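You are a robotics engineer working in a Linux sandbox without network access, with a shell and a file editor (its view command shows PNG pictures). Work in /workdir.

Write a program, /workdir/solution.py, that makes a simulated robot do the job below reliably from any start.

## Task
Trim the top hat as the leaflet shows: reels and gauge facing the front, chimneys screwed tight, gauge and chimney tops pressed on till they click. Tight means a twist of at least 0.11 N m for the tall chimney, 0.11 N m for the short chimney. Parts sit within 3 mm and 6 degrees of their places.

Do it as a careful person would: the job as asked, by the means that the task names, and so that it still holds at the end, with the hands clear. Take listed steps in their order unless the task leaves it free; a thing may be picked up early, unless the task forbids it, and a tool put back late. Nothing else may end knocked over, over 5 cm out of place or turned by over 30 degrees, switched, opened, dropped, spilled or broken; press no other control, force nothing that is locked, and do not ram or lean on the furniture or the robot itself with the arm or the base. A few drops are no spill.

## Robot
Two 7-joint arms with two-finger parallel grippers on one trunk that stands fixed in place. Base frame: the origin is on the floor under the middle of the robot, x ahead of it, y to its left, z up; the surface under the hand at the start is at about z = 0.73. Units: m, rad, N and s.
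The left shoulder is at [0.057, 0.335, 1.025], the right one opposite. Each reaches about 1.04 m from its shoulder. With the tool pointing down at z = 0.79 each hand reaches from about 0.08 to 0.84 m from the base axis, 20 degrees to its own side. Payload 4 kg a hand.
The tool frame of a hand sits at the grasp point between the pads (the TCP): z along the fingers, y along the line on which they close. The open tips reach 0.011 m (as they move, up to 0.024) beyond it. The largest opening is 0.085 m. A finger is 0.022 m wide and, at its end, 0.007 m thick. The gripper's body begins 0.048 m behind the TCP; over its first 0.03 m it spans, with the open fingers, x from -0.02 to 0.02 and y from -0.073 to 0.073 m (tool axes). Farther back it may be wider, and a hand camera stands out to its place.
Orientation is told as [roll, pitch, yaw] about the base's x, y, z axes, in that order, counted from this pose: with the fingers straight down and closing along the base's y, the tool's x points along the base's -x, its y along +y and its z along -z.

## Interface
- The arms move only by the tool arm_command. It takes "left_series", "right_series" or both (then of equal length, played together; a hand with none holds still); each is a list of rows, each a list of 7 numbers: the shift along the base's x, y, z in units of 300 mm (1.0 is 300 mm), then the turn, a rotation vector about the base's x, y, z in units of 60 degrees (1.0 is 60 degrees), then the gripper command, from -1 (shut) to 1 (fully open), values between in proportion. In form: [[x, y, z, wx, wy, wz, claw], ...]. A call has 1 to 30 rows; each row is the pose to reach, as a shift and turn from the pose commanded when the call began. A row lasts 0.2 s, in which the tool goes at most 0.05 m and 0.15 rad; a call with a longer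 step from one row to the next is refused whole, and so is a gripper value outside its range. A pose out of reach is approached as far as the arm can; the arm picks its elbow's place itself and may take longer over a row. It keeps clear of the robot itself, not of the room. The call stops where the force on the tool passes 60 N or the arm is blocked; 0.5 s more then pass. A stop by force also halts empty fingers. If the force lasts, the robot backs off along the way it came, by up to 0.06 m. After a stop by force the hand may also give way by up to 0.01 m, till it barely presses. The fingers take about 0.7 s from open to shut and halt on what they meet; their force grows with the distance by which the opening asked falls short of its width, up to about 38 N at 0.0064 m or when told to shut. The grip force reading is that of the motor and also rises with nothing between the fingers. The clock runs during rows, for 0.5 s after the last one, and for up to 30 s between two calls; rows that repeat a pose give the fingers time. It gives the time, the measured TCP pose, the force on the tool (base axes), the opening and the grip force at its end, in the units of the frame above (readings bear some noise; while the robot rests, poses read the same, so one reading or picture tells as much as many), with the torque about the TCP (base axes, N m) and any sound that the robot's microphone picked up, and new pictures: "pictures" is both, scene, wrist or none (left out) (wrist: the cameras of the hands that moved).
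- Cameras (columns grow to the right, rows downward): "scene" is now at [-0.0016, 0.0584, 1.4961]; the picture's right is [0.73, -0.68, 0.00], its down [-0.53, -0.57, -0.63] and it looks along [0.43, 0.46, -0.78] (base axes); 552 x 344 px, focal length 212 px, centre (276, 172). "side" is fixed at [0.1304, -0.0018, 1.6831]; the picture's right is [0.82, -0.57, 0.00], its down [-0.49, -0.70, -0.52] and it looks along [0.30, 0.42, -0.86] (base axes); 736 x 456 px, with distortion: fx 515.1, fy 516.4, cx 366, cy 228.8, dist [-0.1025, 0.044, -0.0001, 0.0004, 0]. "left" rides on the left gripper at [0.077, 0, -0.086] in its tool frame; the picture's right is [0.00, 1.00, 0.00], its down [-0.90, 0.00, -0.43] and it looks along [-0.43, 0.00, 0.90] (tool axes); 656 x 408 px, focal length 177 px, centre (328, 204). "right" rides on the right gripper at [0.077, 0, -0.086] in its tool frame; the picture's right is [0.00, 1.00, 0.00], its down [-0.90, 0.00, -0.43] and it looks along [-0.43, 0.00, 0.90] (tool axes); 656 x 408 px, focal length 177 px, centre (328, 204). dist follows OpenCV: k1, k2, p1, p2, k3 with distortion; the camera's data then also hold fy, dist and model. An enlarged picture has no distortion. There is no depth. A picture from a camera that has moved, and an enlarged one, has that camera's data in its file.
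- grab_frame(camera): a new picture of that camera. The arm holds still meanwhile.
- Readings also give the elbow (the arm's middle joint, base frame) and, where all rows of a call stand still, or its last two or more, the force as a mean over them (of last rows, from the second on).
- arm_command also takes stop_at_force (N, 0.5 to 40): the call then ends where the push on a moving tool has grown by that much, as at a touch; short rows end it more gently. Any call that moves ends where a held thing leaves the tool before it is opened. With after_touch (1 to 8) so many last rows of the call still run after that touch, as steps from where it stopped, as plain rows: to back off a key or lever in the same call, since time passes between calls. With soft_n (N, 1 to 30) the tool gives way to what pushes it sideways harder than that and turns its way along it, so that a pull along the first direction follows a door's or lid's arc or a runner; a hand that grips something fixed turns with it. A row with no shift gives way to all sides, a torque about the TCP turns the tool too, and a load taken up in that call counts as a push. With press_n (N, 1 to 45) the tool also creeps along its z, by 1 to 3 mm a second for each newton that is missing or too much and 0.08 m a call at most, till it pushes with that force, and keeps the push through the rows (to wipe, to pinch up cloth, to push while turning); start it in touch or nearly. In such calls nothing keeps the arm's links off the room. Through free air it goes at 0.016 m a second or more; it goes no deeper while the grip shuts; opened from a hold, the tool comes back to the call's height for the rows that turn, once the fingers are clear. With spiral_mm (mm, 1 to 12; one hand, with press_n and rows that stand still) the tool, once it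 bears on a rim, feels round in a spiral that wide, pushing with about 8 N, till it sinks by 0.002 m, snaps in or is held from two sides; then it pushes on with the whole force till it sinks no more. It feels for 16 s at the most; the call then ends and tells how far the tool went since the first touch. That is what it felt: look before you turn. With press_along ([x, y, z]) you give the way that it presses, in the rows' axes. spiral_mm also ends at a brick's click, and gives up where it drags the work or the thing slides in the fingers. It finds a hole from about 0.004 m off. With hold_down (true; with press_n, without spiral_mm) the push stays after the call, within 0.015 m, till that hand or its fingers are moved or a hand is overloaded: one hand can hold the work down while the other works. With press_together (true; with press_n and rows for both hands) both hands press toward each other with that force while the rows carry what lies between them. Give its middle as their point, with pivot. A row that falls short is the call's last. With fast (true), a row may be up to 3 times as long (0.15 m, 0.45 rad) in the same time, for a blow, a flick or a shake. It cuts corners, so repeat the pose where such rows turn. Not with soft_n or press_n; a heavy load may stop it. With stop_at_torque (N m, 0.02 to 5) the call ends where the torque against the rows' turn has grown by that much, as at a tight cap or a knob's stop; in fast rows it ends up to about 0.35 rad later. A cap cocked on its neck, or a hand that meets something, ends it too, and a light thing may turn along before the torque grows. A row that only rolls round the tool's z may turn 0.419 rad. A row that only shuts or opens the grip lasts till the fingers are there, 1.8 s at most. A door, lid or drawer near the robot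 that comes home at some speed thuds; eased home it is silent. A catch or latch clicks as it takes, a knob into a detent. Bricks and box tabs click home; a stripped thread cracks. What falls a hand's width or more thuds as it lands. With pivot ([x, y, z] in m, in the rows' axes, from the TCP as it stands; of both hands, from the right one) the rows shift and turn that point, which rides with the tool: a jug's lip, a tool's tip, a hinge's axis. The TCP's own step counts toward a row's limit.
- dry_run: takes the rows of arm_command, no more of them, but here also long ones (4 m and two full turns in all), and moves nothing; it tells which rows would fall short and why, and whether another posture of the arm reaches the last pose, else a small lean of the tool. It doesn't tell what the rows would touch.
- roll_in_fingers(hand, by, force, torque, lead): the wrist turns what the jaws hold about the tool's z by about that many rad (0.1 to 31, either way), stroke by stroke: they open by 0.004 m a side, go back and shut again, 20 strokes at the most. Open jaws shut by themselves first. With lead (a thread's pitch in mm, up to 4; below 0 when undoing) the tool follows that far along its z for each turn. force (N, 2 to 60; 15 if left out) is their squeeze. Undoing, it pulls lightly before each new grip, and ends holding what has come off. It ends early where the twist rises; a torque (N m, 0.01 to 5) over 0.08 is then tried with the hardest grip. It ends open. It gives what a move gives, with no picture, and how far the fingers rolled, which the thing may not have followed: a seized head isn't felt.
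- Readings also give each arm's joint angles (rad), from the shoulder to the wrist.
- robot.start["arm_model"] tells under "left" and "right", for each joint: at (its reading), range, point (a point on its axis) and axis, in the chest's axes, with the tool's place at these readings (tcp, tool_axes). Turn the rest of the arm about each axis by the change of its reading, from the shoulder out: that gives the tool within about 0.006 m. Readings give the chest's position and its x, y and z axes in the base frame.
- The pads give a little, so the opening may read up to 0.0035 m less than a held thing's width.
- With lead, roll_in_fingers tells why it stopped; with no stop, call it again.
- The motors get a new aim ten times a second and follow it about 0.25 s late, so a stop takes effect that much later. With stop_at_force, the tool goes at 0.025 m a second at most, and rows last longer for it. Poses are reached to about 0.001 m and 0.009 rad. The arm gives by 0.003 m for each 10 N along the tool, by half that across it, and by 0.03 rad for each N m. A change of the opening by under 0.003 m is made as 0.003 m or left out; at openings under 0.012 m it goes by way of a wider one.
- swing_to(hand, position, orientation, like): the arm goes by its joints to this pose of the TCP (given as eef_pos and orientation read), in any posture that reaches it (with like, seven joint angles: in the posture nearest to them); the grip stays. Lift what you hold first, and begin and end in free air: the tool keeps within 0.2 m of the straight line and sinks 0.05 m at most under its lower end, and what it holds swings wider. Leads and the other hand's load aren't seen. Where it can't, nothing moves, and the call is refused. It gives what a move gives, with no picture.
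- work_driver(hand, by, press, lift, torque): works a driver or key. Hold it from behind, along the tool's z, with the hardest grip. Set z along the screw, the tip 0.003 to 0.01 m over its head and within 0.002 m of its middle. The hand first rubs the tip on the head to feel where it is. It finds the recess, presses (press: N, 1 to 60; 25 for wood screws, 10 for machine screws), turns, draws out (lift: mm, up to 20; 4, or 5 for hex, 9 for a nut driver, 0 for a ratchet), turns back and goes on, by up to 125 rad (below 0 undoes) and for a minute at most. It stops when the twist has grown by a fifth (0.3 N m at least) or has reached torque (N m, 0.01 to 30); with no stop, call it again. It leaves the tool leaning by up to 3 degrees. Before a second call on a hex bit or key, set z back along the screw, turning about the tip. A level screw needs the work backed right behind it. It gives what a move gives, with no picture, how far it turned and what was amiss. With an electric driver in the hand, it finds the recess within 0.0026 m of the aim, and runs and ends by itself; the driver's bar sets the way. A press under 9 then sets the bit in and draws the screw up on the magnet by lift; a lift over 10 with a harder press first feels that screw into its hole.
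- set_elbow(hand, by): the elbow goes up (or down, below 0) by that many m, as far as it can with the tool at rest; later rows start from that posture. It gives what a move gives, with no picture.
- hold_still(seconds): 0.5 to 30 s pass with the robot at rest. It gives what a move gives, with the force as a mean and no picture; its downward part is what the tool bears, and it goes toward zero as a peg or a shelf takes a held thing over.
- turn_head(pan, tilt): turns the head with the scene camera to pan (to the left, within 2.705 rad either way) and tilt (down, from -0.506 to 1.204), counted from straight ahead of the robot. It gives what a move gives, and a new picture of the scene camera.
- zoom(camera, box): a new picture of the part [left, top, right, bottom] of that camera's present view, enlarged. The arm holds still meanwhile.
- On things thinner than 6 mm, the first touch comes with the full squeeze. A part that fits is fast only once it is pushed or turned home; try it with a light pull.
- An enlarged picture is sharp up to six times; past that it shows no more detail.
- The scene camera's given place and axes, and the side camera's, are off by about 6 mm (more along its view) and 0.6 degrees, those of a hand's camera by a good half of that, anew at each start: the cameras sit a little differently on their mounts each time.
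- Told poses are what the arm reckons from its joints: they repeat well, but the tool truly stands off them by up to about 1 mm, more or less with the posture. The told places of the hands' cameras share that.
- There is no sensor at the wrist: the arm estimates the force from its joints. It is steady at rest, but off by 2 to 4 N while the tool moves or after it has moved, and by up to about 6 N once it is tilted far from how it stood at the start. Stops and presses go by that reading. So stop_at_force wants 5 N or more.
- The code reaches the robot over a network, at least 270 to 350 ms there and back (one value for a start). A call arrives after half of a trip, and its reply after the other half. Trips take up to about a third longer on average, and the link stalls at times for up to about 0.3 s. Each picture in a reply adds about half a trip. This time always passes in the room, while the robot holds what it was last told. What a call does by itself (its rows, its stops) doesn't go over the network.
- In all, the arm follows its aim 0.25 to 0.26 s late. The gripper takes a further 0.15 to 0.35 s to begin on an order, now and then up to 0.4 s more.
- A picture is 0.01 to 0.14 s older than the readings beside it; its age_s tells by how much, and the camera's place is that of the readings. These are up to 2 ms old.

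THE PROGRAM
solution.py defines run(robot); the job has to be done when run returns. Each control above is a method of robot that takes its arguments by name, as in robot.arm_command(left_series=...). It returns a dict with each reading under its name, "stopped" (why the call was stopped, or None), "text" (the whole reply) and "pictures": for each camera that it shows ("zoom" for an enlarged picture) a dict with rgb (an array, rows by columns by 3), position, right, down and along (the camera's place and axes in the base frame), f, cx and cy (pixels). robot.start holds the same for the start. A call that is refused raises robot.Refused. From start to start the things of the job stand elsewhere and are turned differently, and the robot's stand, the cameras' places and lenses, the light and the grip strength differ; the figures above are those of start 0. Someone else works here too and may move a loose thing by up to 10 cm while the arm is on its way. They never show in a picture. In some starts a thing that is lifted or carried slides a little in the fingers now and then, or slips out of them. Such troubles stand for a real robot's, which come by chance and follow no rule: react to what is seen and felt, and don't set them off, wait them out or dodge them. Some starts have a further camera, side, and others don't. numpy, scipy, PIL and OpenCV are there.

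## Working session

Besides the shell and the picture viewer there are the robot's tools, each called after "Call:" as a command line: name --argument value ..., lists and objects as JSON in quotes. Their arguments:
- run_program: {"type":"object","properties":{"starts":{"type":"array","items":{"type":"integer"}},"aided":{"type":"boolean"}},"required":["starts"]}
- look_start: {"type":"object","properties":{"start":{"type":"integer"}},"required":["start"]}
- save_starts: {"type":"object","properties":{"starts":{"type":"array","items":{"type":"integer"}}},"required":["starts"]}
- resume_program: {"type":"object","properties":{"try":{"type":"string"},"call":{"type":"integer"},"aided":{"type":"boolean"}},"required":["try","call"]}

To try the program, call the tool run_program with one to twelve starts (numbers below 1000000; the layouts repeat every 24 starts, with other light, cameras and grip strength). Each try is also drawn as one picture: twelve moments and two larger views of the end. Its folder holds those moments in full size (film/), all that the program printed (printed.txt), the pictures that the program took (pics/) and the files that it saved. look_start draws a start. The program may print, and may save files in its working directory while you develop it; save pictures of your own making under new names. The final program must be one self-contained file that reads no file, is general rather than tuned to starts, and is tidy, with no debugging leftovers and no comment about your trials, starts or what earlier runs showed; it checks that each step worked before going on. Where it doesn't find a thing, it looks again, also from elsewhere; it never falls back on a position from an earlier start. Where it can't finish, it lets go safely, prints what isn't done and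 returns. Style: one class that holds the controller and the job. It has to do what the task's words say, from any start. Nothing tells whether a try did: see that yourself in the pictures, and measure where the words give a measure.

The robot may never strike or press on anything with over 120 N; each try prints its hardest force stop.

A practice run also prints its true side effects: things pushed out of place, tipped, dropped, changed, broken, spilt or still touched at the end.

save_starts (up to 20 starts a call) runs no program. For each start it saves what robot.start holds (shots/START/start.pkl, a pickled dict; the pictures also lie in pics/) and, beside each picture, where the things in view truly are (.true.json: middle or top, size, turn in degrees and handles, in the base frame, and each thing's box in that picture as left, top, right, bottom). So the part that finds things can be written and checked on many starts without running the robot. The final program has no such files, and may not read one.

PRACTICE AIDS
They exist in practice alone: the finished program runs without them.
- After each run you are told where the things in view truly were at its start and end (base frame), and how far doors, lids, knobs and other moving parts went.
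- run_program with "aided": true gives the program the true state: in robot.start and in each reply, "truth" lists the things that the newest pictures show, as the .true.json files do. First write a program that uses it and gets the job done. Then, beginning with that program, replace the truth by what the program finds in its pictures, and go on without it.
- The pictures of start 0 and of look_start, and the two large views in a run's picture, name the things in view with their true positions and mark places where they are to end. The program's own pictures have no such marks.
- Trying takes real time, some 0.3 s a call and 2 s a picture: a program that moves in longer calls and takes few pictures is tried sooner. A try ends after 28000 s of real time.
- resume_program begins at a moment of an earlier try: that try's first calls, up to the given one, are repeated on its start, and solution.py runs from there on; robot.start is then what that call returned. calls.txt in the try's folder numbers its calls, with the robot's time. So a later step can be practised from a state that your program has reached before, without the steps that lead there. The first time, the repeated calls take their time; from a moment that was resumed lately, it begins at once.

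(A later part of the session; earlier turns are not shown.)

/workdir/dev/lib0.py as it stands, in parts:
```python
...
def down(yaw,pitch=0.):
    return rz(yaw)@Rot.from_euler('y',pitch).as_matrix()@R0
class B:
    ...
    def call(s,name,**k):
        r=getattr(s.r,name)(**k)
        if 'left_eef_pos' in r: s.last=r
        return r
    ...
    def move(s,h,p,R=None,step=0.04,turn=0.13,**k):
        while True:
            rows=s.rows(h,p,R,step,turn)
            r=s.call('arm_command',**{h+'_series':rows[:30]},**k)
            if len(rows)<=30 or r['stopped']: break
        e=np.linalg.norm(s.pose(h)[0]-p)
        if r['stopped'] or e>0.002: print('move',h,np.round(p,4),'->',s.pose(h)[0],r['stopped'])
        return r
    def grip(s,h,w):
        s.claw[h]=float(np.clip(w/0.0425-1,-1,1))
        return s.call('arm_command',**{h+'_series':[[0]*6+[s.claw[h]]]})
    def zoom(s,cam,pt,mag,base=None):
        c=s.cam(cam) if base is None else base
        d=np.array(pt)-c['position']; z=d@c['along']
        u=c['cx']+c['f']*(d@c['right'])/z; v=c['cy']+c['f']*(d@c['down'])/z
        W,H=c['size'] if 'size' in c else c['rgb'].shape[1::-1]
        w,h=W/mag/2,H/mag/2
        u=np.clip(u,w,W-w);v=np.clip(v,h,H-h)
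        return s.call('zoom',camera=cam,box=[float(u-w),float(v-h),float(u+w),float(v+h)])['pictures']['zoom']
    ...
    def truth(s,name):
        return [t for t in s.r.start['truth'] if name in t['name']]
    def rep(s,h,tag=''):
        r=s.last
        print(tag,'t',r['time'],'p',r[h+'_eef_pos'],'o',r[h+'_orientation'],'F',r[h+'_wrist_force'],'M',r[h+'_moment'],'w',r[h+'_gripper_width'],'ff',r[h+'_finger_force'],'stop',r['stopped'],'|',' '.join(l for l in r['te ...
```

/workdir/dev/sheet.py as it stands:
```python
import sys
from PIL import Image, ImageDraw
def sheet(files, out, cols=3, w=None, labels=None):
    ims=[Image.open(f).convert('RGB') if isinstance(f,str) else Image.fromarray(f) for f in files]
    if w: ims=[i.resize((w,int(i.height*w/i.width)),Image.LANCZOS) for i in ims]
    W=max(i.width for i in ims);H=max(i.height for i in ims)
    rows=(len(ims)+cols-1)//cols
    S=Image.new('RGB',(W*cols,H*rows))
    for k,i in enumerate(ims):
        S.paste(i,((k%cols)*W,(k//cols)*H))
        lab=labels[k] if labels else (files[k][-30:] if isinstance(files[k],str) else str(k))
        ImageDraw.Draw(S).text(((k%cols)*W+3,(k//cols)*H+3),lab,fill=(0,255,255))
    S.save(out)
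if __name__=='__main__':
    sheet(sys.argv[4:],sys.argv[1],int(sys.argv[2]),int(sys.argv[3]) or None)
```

View /workdir/dev/a.png

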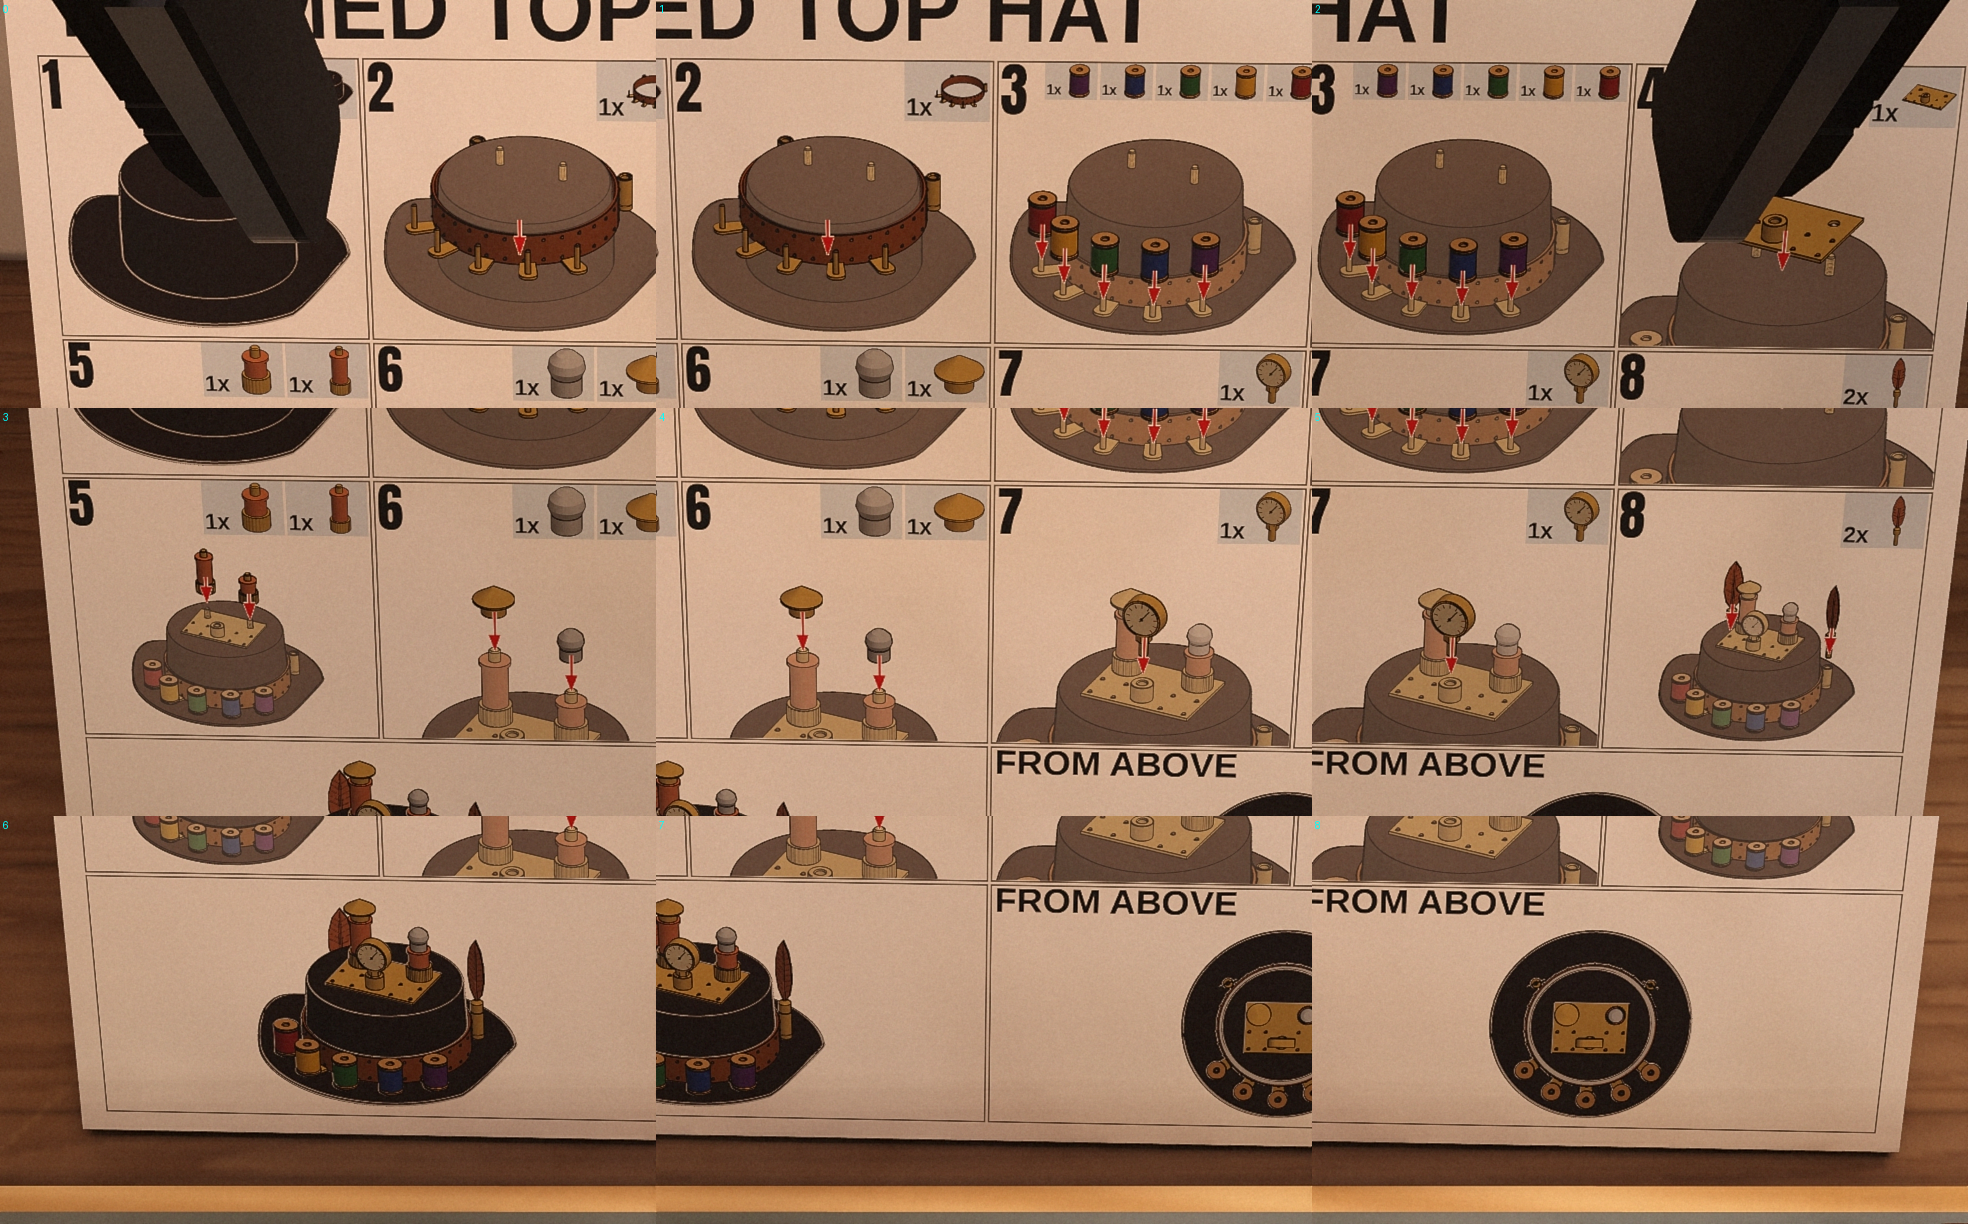

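View /workdir/dev/b.png

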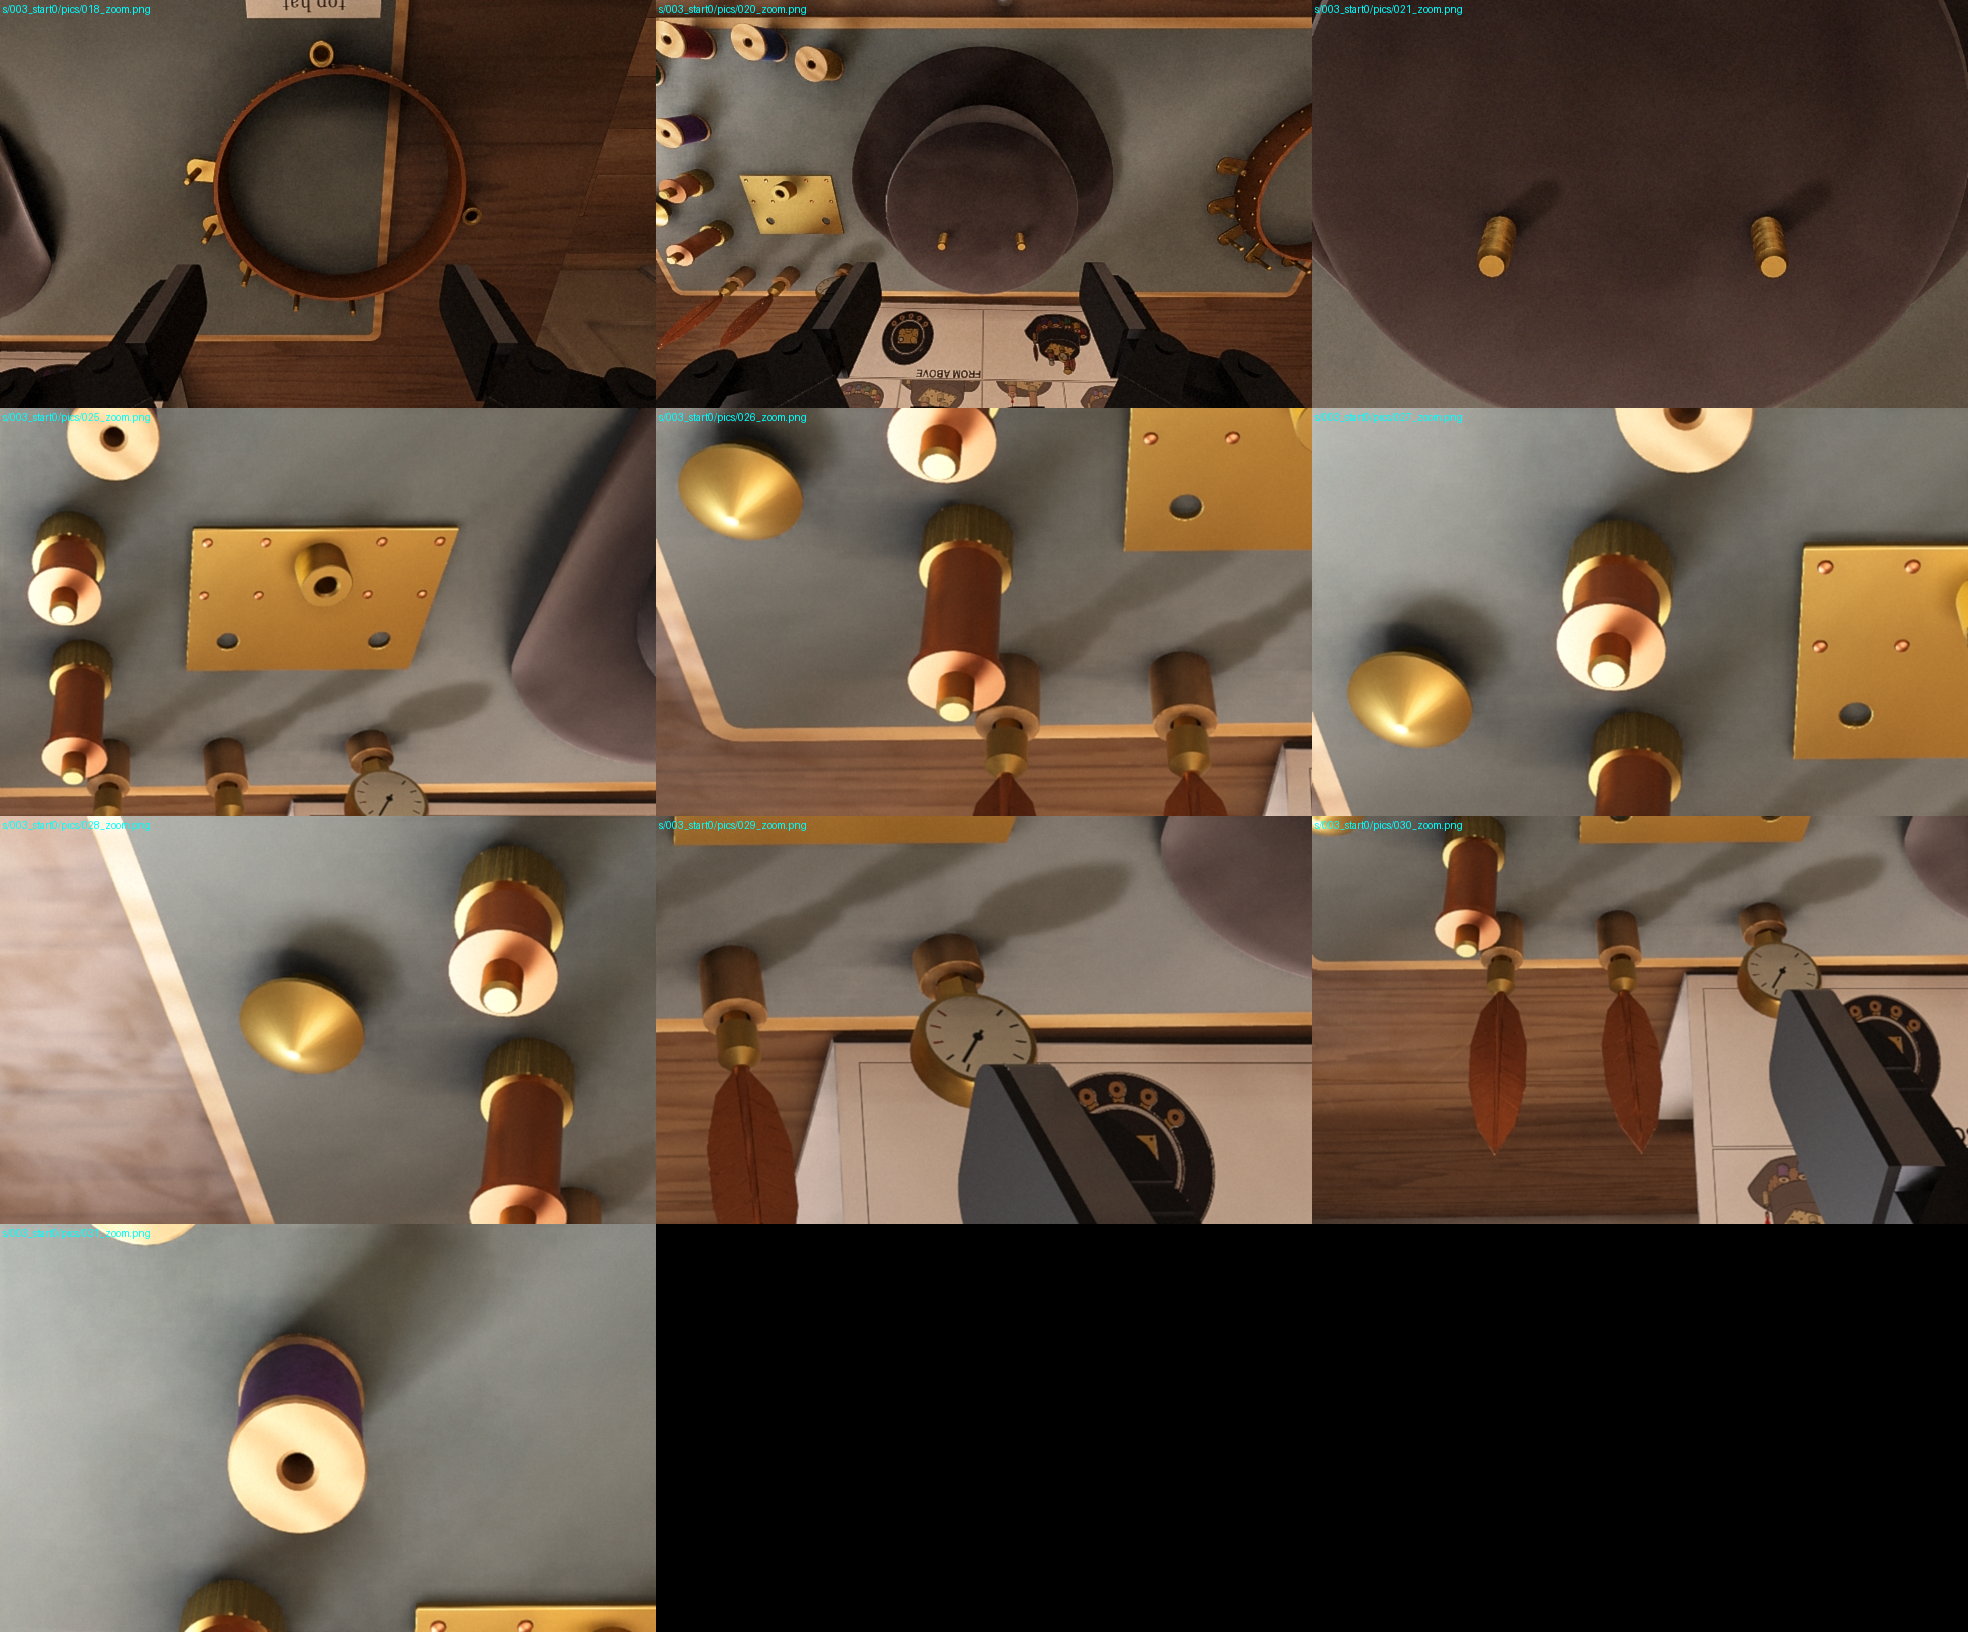

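```bash
cd /workdir; cat > dev/t2.py <<'EOF'
def run(robot):
    b=B(robot)
    hat=b.truth('felt')[0]; a=np.radians(hat['yaw']); c=np.array(hat['centre'])
    W=lambda x,y,z: np.array([c[0]+x*np.cos(a)-y*np.sin(a),c[1]+x*np.sin(a)+y*np.cos(a),z])
    b.zoom('side',W(0,0.27,0.86),3.0,robot.start['pictures']['side'])
    # push test on the hat's crown
    b.grip('left',0)
    yaw=np.arctan2(c[1]-0.33,c[0]-0.06)
    u=np.array([np.cos(yaw),np.sin(yaw),0])
    R=down(yaw,np.radians(-12))
    p=c-u*0.115; p[2]=0.95
    b.move('left',p,R); p[2]=0.815; b.move('left',p,R); b.rep('left')
    b.move('left',p+u*0.04,R,stop_at_force=15); b.rep('left')
    b.call('hold_still',seconds=0.5); b.rep('left')
    b.move('left',p,R)
    r=b.call('grab_frame',camera='left')
    print([t for t in r['truth'] if 'felt' in t['name']],hat)
EOF
cat dev/lib0.py dev/t2.py > solution.py
```

```text
(no output)
```

Call:
run_program --starts '[1,4]' --aided true

```text
start 1: the program ran to its end; ended at 14 s after 8 calls; force stops 0; side effects: none; picture: runs/004_start1/film.png
truly, at the start (base frame, m): felt top hat middle [0.431, 0.545, 0.794], turned -90.0 degrees; leather hatband middle [0.437, 0.915, 0.756], turned -33.0 degrees; red thread reel middle [0.292, 0.268, 0.757], turned -25.0 degrees; yellow thread reel middle [0.306, 0.395, 0.757], turned -90.0 degrees; green thread reel middle [0.311, 0.215, 0.757], turned -90.0 degrees; blue thread reel middle [0.306, 0.335, 0.757], turned -90.0 degrees; purple thread reel middle [0.366, 0.24, 0.757], turned -90.0 degrees; copper feather middle [0.556, 0.291, 0.8], turned -90.0 degrees; copper feather middle [0.556, 0.231, 0.8], turned -90.0 degrees; crown plate middle [0.456, 0.34, 0.748], turned -4.0 degrees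; tall chimney middle [0.491, 0.22, 0.773], turned -90.0 degrees; cone cowl middle [0.376, 0.151, 0.751], turned -67.0 degrees; short chimney middle [0.438, 0.213, 0.752], turned -130.0 degrees; ball whistle middle [0.439, 0.148, 0.752], turned -165.0 degrees; steam gauge middle [0.551, 0.366, 0.769], turned -90.0 degrees; grey project board middle [0.431, 0.545, 0.746], turned -90.0 degrees
truly, at the end (base frame, m): felt top hat middle [0.455, 0.56, 0.794], turned -90.0 degrees; leather hatband middle [0.437, 0.915, 0.756], turned -33.0 degrees; red thread reel middle [0.292, 0.268, 0.757], turned -25.0 degrees; yellow thread reel middle [0.306, 0.395, 0.757], turned -90.0 degrees; green thread reel middle [0.311, 0.215, 0.757], turned -90.0 degrees; blue thread reel middle [0.306, 0.335, 0.757], turned -90.0 degrees; purple thread reel middle [0.366, 0.24, 0.757], turned -90.0 degrees; copper feather middle [0.556, 0.291, 0.8], turned -90.0 degrees; copper feather middle [0.556, 0.231, 0.8], turned -90.0 degrees; crown plate middle [0.456, 0.34, 0.748], turned -4.0 degrees; tall chimney middle [0.491, 0.221, 0.773], turned -90.0 degrees; cone cowl middle [0.376, 0.151, 0.751], turned -67.0 degrees; short chimney middle [0.438, 0.213, 0.752], turned -130.0 degrees; ball whistle middle [0.439, 0.148, 0.752], turned -165.0 degrees; steam gauge middle [0.551, 0.366, 0.769], turned -90.0 degrees; grey project board middle [0.431, 0.545, 0.746], turned -90.0 degrees
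 t 8.5 p [0.3315, 0.4864, 0.8155] o [0.001, -0.209, 0.524] F [2.4, 0.3, -0.5] M [-0.04, 0.44, 0.11] w 0.0 ff 34.5 stop None | left joints allow a turn about the tool's z of: [6.283, -1.396]
 t 11.0 p [0.3663, 0.5075, 0.8146] o [0.004, -0.208, 0.526] F [-0.6, -0.3, 0.5] M [-0.18, 0.16, 0.02] w 0.0 ff 33.8 stop None | left joints allow a turn about the tool's z of: [6.283, -1.222]
 t 12.4 p [0.3664, 0.5074, 0.8144] o [0.004, -0.21, 0.526] F [0.4, 0.7, -0.3] M [-0.15, 0.14, 0.03] w 0.0 ff 34.2 stop None | 
[{'name': 'felt top hat', 'centre': [0.455, 0.56, 0.794], 'size': [0.28, 0.28, 0.11], 'yaw': -90.0, 'tilt': 0, 'foot_top_z': [0.739, 0.849]}] {'name': 'felt top hat', 'centre': [0.431, 0.545, 0.794], 'size': [0.28, 0.28, 0.11], 'yaw': -90.0, 'tilt': 0, 'foot_top_z': [0.739, 0.849]}

start 4: the program ran to its end; ended at 13 s after 8 calls; force stops 0; side effects: none; picture: runs/004_start4/film.png
truly, at the start (base frame, m): felt top hat middle [0.788, 0.091, 0.794], turned -135.0 degrees; leather hatband middle [1.019, 0.316, 0.756], turned -16.0 degrees; red thread reel middle [0.51, -0.013, 0.757], turned -135.0 degrees; yellow thread reel middle [0.594, 0.072, 0.757], turned -135.0 degrees; green thread reel middle [0.486, -0.06, 0.757], turned -125.0 degrees; blue thread reel middle [0.552, 0.03, 0.757], turned -135.0 degrees; purple thread reel middle [0.522, -0.089, 0.757], turned 52.0 degrees; copper feather middle [0.698, -0.178, 0.8], turned -135.0 degrees; copper feather middle [0.656, -0.221, 0.8], turned -135.0 degrees; crown plate middle [0.649, -0.087, 0.748], turned -135.0 degrees; tall chimney middle [0.603, -0.182, 0.773], turned -135.0 degrees; cone cowl middle [0.504, -0.209, 0.751], turned -16.0 degrees; short chimney middle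 [0.557, -0.137, 0.762], turned -135.0 degrees; ball whistle middle [0.499, -0.126, 0.752], turned -136.0 degrees; steam gauge middle [0.748, -0.121, 0.769], turned -135.0 degrees
truly, at the end (base frame, m): felt top hat middle [0.812, 0.083, 0.794], turned -134.0 degrees; leather hatband middle [1.019, 0.316, 0.756], turned -16.0 degrees; red thread reel middle [0.51, -0.013, 0.757], turned -135.0 degrees; yellow thread reel middle [0.594, 0.072, 0.757], turned -135.0 degrees; green thread reel middle [0.486, -0.06, 0.757], turned -125.0 degrees; blue thread reel middle [0.552, 0.03, 0.757], turned -135.0 degrees; purple thread reel middle [0.522, -0.089, 0.757], turned 52.0 degrees; copper feather middle [0.699, -0.178, 0.8], turned -135.0 degrees; copper feather middle [0.656, -0.221, 0.8], turned -135.0 degrees; crown plate middle [0.649, -0.087, 0.748], turned -135.0 degrees; tall chimney middle [0.603, -0.182, 0.773], turned -135.0 degrees; cone cowl middle [0.504, -0.209, 0.751], turned -16.0 degrees; short chimney middle [0.557, -0.137, 0.762], turned -135.0 degrees; ball whistle middle [0.499, -0.126, 0.752], turned -136.0 degrees; steam gauge middle [0.748, -0.121, 0.769], turned -135.0 degrees; grey project board middle [0.788, 0.091, 0.746], turned -135.0 degrees
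 t 7.0 p [0.6779, 0.1273, 0.8154] o [0.002, -0.212, -0.318] F [-0.2, -0.6, -0.1] M [0.13, -0.3, -0.05] w 0.0 ff 25.9 stop None | left joints allow a turn about the tool's z of: [0.524, -6.283]
 t 9.5 p [0.7152, 0.115, 0.8154] o [0.002, -0.21, -0.318] F [-2.9, -0.6, 2.1] M [0.26, -0.09, -0.05] w 0.0 ff 25.4 stop None | left joints allow a turn about the tool's z of: [0.349, -6.283]
 t 10.9 p [0.7153, 0.115, 0.8152] o [0.002, -0.21, -0.318] F [-2.5, -0.8, 1.7] M [0.25, -0.08, -0.06] w 0.0 ff 25.7 stop None | 
move left [0.6787 0.1269 0.815 ] -> [0.6807 0.1256 0.8145] None
[{'name': 'felt top hat', 'centre': [0.812, 0.083, 0.794], 'size': [0.28, 0.28, 0.11], 'yaw': -134.0, 'tilt': 0, 'foot_top_z': [0.739, 0.849]}] {'name': 'felt top hat', 'centre': [0.788, 0.091, 0.794], 'size': [0.28, 0.28, 0.11], 'yaw': -135.0, 'tilt': 0, 'foot_top_z': [0.739, 0.849]}
```

```bash
cd /workdir; python3 dev/sheet.py dev/a.png 2 0 runs/004_start1/pics/001_zoom.png runs/004_start4/pics/001_zoom.png; ls runs/004_start1/pics
```

```text
000_left.json
000_left.png
000_right.json
000_right.png
000_scene.json
000_scene.png
000_side.json
000_side.png
001_zoom.json
001_zoom.png
010_left.json
010_left.png
```

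View /workdir/dev/a.png

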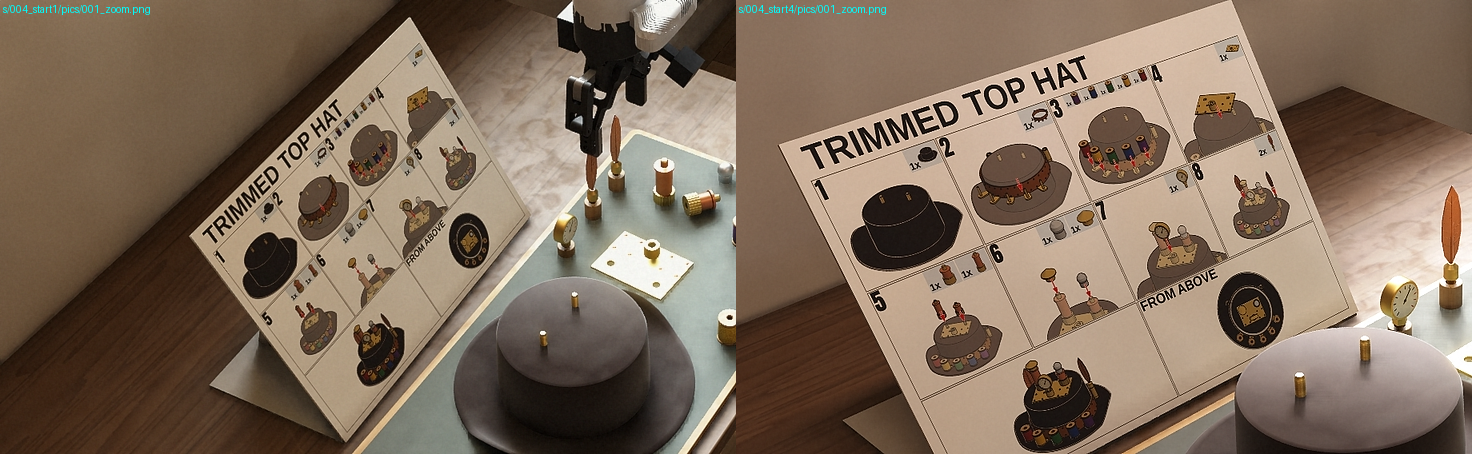

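```bash
cd /workdir; cat >> dev/lib0.py <<'EOF'
def camR(view,downv):
    a=np.array(view,float);a/=np.linalg.norm(a); d=np.array(downv,float); d-=a*(d@a); d/=np.linalg.norm(d); r=np.cross(d,a)
    C=np.array([[0,1,0],[-0.9026,0,-0.4305],[-0.4305,0,0.9026]]).T
    return Rot.from_matrix(np.array([r,d,a]).T@C.T).as_matrix()
EOF
cat > dev/t3.py <<'EOF'
def run(robot):
    b=B(robot)
    T=np.array([0.42,0.10,1.03])
    v=np.array([0.3,-1,0]);v/=np.linalg.norm(v)
    R=camR(v,[0,0,1])
    lp=T-v*0.24-R@[0.077,0,-0.086]
    b.move('right',[0.42,0.0,1.08],down(0))
    b.move('left',lp+[0,0.1,0],R); b.rep('left')
    for name,top,w in [('purple',0.003,0.05),('tall',-0.004,0.05),('short',0.0,0.05),('cone',0.006,0.055),('gauge',0.0,0.06),('feather',0.015,0.03),('crown',0.009,0.04)]:
        t=b.truth(name)[0]; c=np.array(t['centre']); c[2]=t['foot_top_z'][1]+top
        yaw=0
        if name=='crown': c[0]-=0.019
        if name=='feather': yaw=np.pi/2; c[2]=0.83
        if name=='gauge': yaw=0
        b.grip('right',w)
        b.move('right',[c[0],c[1],0.95],down(yaw)); b.move('right',c,None)
        b.grip('right',0); b.rep('right',name)
        b.move('right',[c[0],c[1],0.95],None)
        b.move('right',T+[0,0,0.02],down(0))
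        b.zoom('right',T-[0,0,0.0],3)
        b.move('left',lp,R)
        if name=='purple': b.zoom('left',T+[0,0,0.08],1.3)
        b.zoom('left',T+[0,0,-0.01],6 if name not in('feather','crown') else 3.5)
        b.move('right',T+[0,0,0.02],down(np.pi/2))
        if name=='purple': b.zoom('left',T+[0,0,0.08],1.3)
        b.zoom('left',T+[0,0,-0.01],6 if name not in('feather','crown') else 3.5)
        b.move('right',T+[0,-0.02,0.02],down(np.pi/2,-0.9))
        b.zoom('left',T+[0,0,-0.0],6 if name not in('feather','crown') else 3.5)
        b.move('left',lp+[0,0.1,0],R)
        b.move('right',[c[0],c[1],0.95],down(yaw)); b.move('right',c+[0,0,0.001],None); b.grip('right',w); b.move('right',[c[0],c[1],0.95],None)
EOF
cat dev/lib0.py dev/t3.py > solution.py
```

```text
(no output)
```

Call:
run_program --starts '[0]' --aided true

```text
start 0: the program ran to its end; ended at 226 s after 130 calls; force stops 0; side effects: none; picture: runs/005_start0/film.png
truly, at the start (base frame, m): felt top hat middle [0.45, 0.5, 0.794], turned -90.0 degrees; leather hatband middle [0.45, 0.874, 0.756], turned 45.0 degrees; red thread reel middle [0.306, 0.231, 0.757], turned -172.0 degrees; yellow thread reel middle [0.325, 0.35, 0.757], turned -90.0 degrees; green thread reel middle [0.33, 0.17, 0.757], turned -90.0 degrees; blue thread reel middle [0.308, 0.3, 0.757], turned -67.0 degrees; purple thread reel middle [0.385, 0.195, 0.757], turned -90.0 degrees; copper feather middle [0.575, 0.245, 0.8], turned -90.0 degrees; copper feather middle [0.575, 0.185, 0.8], turned -90.0 degrees; crown plate middle [0.476, 0.275, 0.748], turned -90.0 degrees; tall chimney middle [0.51, 0.175, 0.773], turned -90.0 degrees; cone cowl middle [0.481, 0.114, 0.751], turned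 -6.0 degrees; short chimney middle [0.445, 0.175, 0.762], turned -90.0 degrees; ball whistle middle [0.266, 0.521, 0.743], turned -118.0 degrees; steam gauge middle [0.57, 0.32, 0.769], turned -90.0 degrees; grey project board middle [0.45, 0.5, 0.746], turned -90.0 degrees
truly, at the end (base frame, m): felt top hat middle [0.451, 0.5, 0.794], turned -90.0 degrees; leather hatband middle [0.451, 0.873, 0.756], turned 45.0 degrees; red thread reel middle [0.308, 0.23, 0.757], turned -172.0 degrees; yellow thread reel middle [0.327, 0.349, 0.757], turned -90.0 degrees; green thread reel middle [0.332, 0.169, 0.757], turned -90.0 degrees; blue thread reel middle [0.31, 0.299, 0.757], turned -66.0 degrees; purple thread reel middle [0.388, 0.196, 0.757], turned -90.0 degrees; copper feather middle [0.574, 0.244, 0.8], turned -105.0 degrees; copper feather middle [0.577, 0.185, 0.8], turned -90.0 degrees; crown plate middle [0.465, 0.268, 0.748], turned -77.0 degrees; tall chimney middle [0.513, 0.174, 0.773], turned -90.0 degrees; cone cowl middle [0.484, 0.114, 0.751], turned -11.0 degrees; short chimney middle [0.448, 0.175, 0.762], turned -83.0 degrees; ball whistle middle [0.266, 0.521, 0.743], turned -118.0 degrees; steam gauge middle [0.572, 0.32, 0.769], turned -90.0 degrees; grey project board middle [0.451, 0.5, 0.746], turned -90.0 degrees
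91] None
short t 75.2 p [0.4447, 0.1756, 0.7846] o [0.002, -0.005, 0.0] F [2.8, 0.3, 1.2] M [-0.05, 0.4, 0.08] w 0.0256 ff 38.0 stop None | right joints allow a turn about the tool's z of: [4.712, -1.396]
move right [0.42 0.1  1.05] -> [0.4182 0.0993 1.0484] None
move right [0.445 0.175 0.786] -> [0.4461 0.1748 0.7914] None
move right [0.445 0.175 0.95 ] -> [0.4448 0.1757 0.9455] None
cone t 106.0 p [0.4806, 0.1139, 0.7685] o [-0.002, 0.002, 0.003] F [0.8, -0.1, -0.3] M [0.07, 0.22, 0.02] w 0.0336 ff 37.7 stop None | right joints allow a turn about the tool's z of: [5.934, -1.396]
move right [0.57 0.32 0.95] -> [0.5171 0.1982 0.9493] None
move right [0.57  0.32  0.799] -> [0.5186 0.2038 0.9402] None
gauge t 136.1 p [0.5186, 0.2038, 0.9404] o [0.011, -0.011, 0.003] F [1.1, 0.1, -0.3] M [0.08, 0.26, 0.02] w 0.0 ff 27.9 stop None | right joints allow a turn about the tool's z of: [5.236, -0.698]
move right [0.57 0.32 0.95] -> [0.5193 0.2051 0.9396] None
move right [0.42 0.1  1.05] -> [0.4182 0.0976 1.0487] None
move right [0.57 0.32 0.95] -> [0.535  0.2653 0.9728] None
move right [0.57 0.32 0.8 ] -> [0.5483 0.2851 0.903 ] None
move right [0.57 0.32 0.95] -> [0.5479 0.2863 0.9053] None
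move right [0.575 0.245 0.95 ] -> [0.549  0.2823 0.9064] None
move right [0.575 0.245 0.83 ] -> [0.5666 0.2504 0.8308] None
feather t 167.6 p [0.568, 0.2487, 0.8316] o [0.14, -0.19, 0.389] F [-7.5, 1.5, 4.1] M [0.08, -0.05, -0.06] w 0.0 ff 30.9 stop None | right joints allow a turn about the tool's z of: [5.411, -0.524]
move right [0.575 0.245 0.95 ] -> [0.5802 0.2408 0.9485] None
move right [0.42 0.1  1.05] -> [0.4223 0.1018 1.049 ] None
move right [0.42 0.1  1.05] -> [0.4181 0.098  1.0494] None
move right [0.575 0.245 0.95 ] -> [0.4556 0.1186 1.0267] None
move right [0.575 0.245 0.831] -> [0.4571 0.1196 1.0237] None
move right [0.575 0.245 0.95 ] -> [0.4586 0.1203 1.0228] None
move right [0.457 0.275 0.95 ] -> [0.4564 0.2638 0.9545] None
crown t 199.8 p [0.4573, 0.2747, 0.7676] o [0.038, -0.044, 0.101] F [0.6, -0.3, 2.6] M [-0.25, 0.23, -0.14] w 0.0196 ff 37.8 stop None | right joints allow a turn about the tool's z of: [4.887, -1.047]
move right [0.457 0.275 0.95 ] -> [0.4569 0.275  0.8941] stopped in row 4 (right hand): the held thing left the tool; the commanded pose is now the measured one
move right [0.457 0.275 0.95 ] -> [0.4543 0.264  0.9546] None
move right [0.457 0.275 0.768] -> [0.4581 0.2769 0.7814] None
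move right [0.457 0.275 0.95 ] -> [0.4552 0.273  0.9363] None
```

```bash
cd /workdir; head -20 runs/005_start0/printed.txt; python3 dev/sheet.py dev/a.png 4 492 $(ls runs/005_start0/pics/*zoom.png | head -18)
```

```text
 t 4.5 p [0.3829, 0.3237, 1.0629] o [0.004, -1.126, -1.279] F [-1.4, 3.6, -0.6] M [-0.23, -0.1, 0.44] w 0.0852 ff 0.0 stop None | left joints allow a turn about the tool's z of: [3.84, -2.618]
purple t 13.7 p [0.3848, 0.1955, 0.7777] o [0.0, 0.0, 0.0] F [0.9, 0.6, -0.3] M [0.02, 0.19, -0.07] w 0.0268 ff 37.4 stop None | right joints allow a turn about the tool's z of: [5.76, -1.396]
tall t 46.5 p [0.5092, 0.1752, 0.8032] o [-0.002, -0.002, 0.0] F [1.8, -0.2, 1.7] M [0.13, 0.31, -0.07] w 0.0256 ff 37.5 stop None | right joints allow a turn about the tool's z of: [4.887, -1.222]
move right [0.42 0.1  1.05] -> [0.4181 0.0992 1.0491] None
short t 75.2 p [0.4447, 0.1756, 0.7846] o [0.002, -0.005, 0.0] F [2.8, 0.3, 1.2] M [-0.05, 0.4, 0.08] w 0.0256 ff 38.0 stop None | right joints allow a turn about the tool's z of: [4.712, -1.396]
move right [0.42 0.1  1.05] -> [0.4182 0.0993 1.0484] None
move right [0.445 0.175 0.786] -> [0.4461 0.1748 0.7914] None
move right [0.445 0.175 0.95 ] -> [0.4448 0.1757 0.9455] None
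cone t 106.0 p [0.4806, 0.1139, 0.7685] o [-0.002, 0.002, 0.003] F [0.8, -0.1, -0.3] M [0.07, 0.22, 0.02] w 0.0336 ff 37.7 stop None | right joints allow a turn about the tool's z of: [5.934, -1.396]
move right [0.57 0.32 0.95] -> [0.5171 0.1982 0.9493] None
move right [0.57  0.32  0.799] -> [0.5186 0.2038 0.9402] None
gauge t 136.1 p [0.5186, 0.2038, 0.9404] o [0.011, -0.011, 0.003] F [1.1, 0.1, -0.3] M [0.08, 0.26, 0.02] w 0.0 ff 27.9 stop None | right joints allow a turn about the tool's z of: [5.236, -0.698]
move right [0.57 0.32 0.95] -> [0.5193 0.2051 0.9396] None
move right [0.42 0.1  1.05] -> [0.4182 0.0976 1.0487] None
move right [0.57 0.32 0.95] -> [0.535  0.2653 0.9728] None
move right [0.57 0.32 0.8 ] -> [0.5483 0.2851 0.903 ] None
move right [0.57 0.32 0.95] -> [0.5479 0.2863 0.9053] None
move right [0.575 0.245 0.95 ] -> [0.549  0.2823 0.9064] None
move right [0.575 0.245 0.83 ] -> [0.5666 0.2504 0.8308] None
feather t 167.6 p [0.568, 0.2487, 0.8316] o [0.14, -0.19, 0.389] F [-7.5, 1.5, 4.1] M [0.08, -0.05, -0.06] w 0.0 ff 30.9 stop None | right joints allow a turn about the tool's z of: [5.411, -0.524]
```

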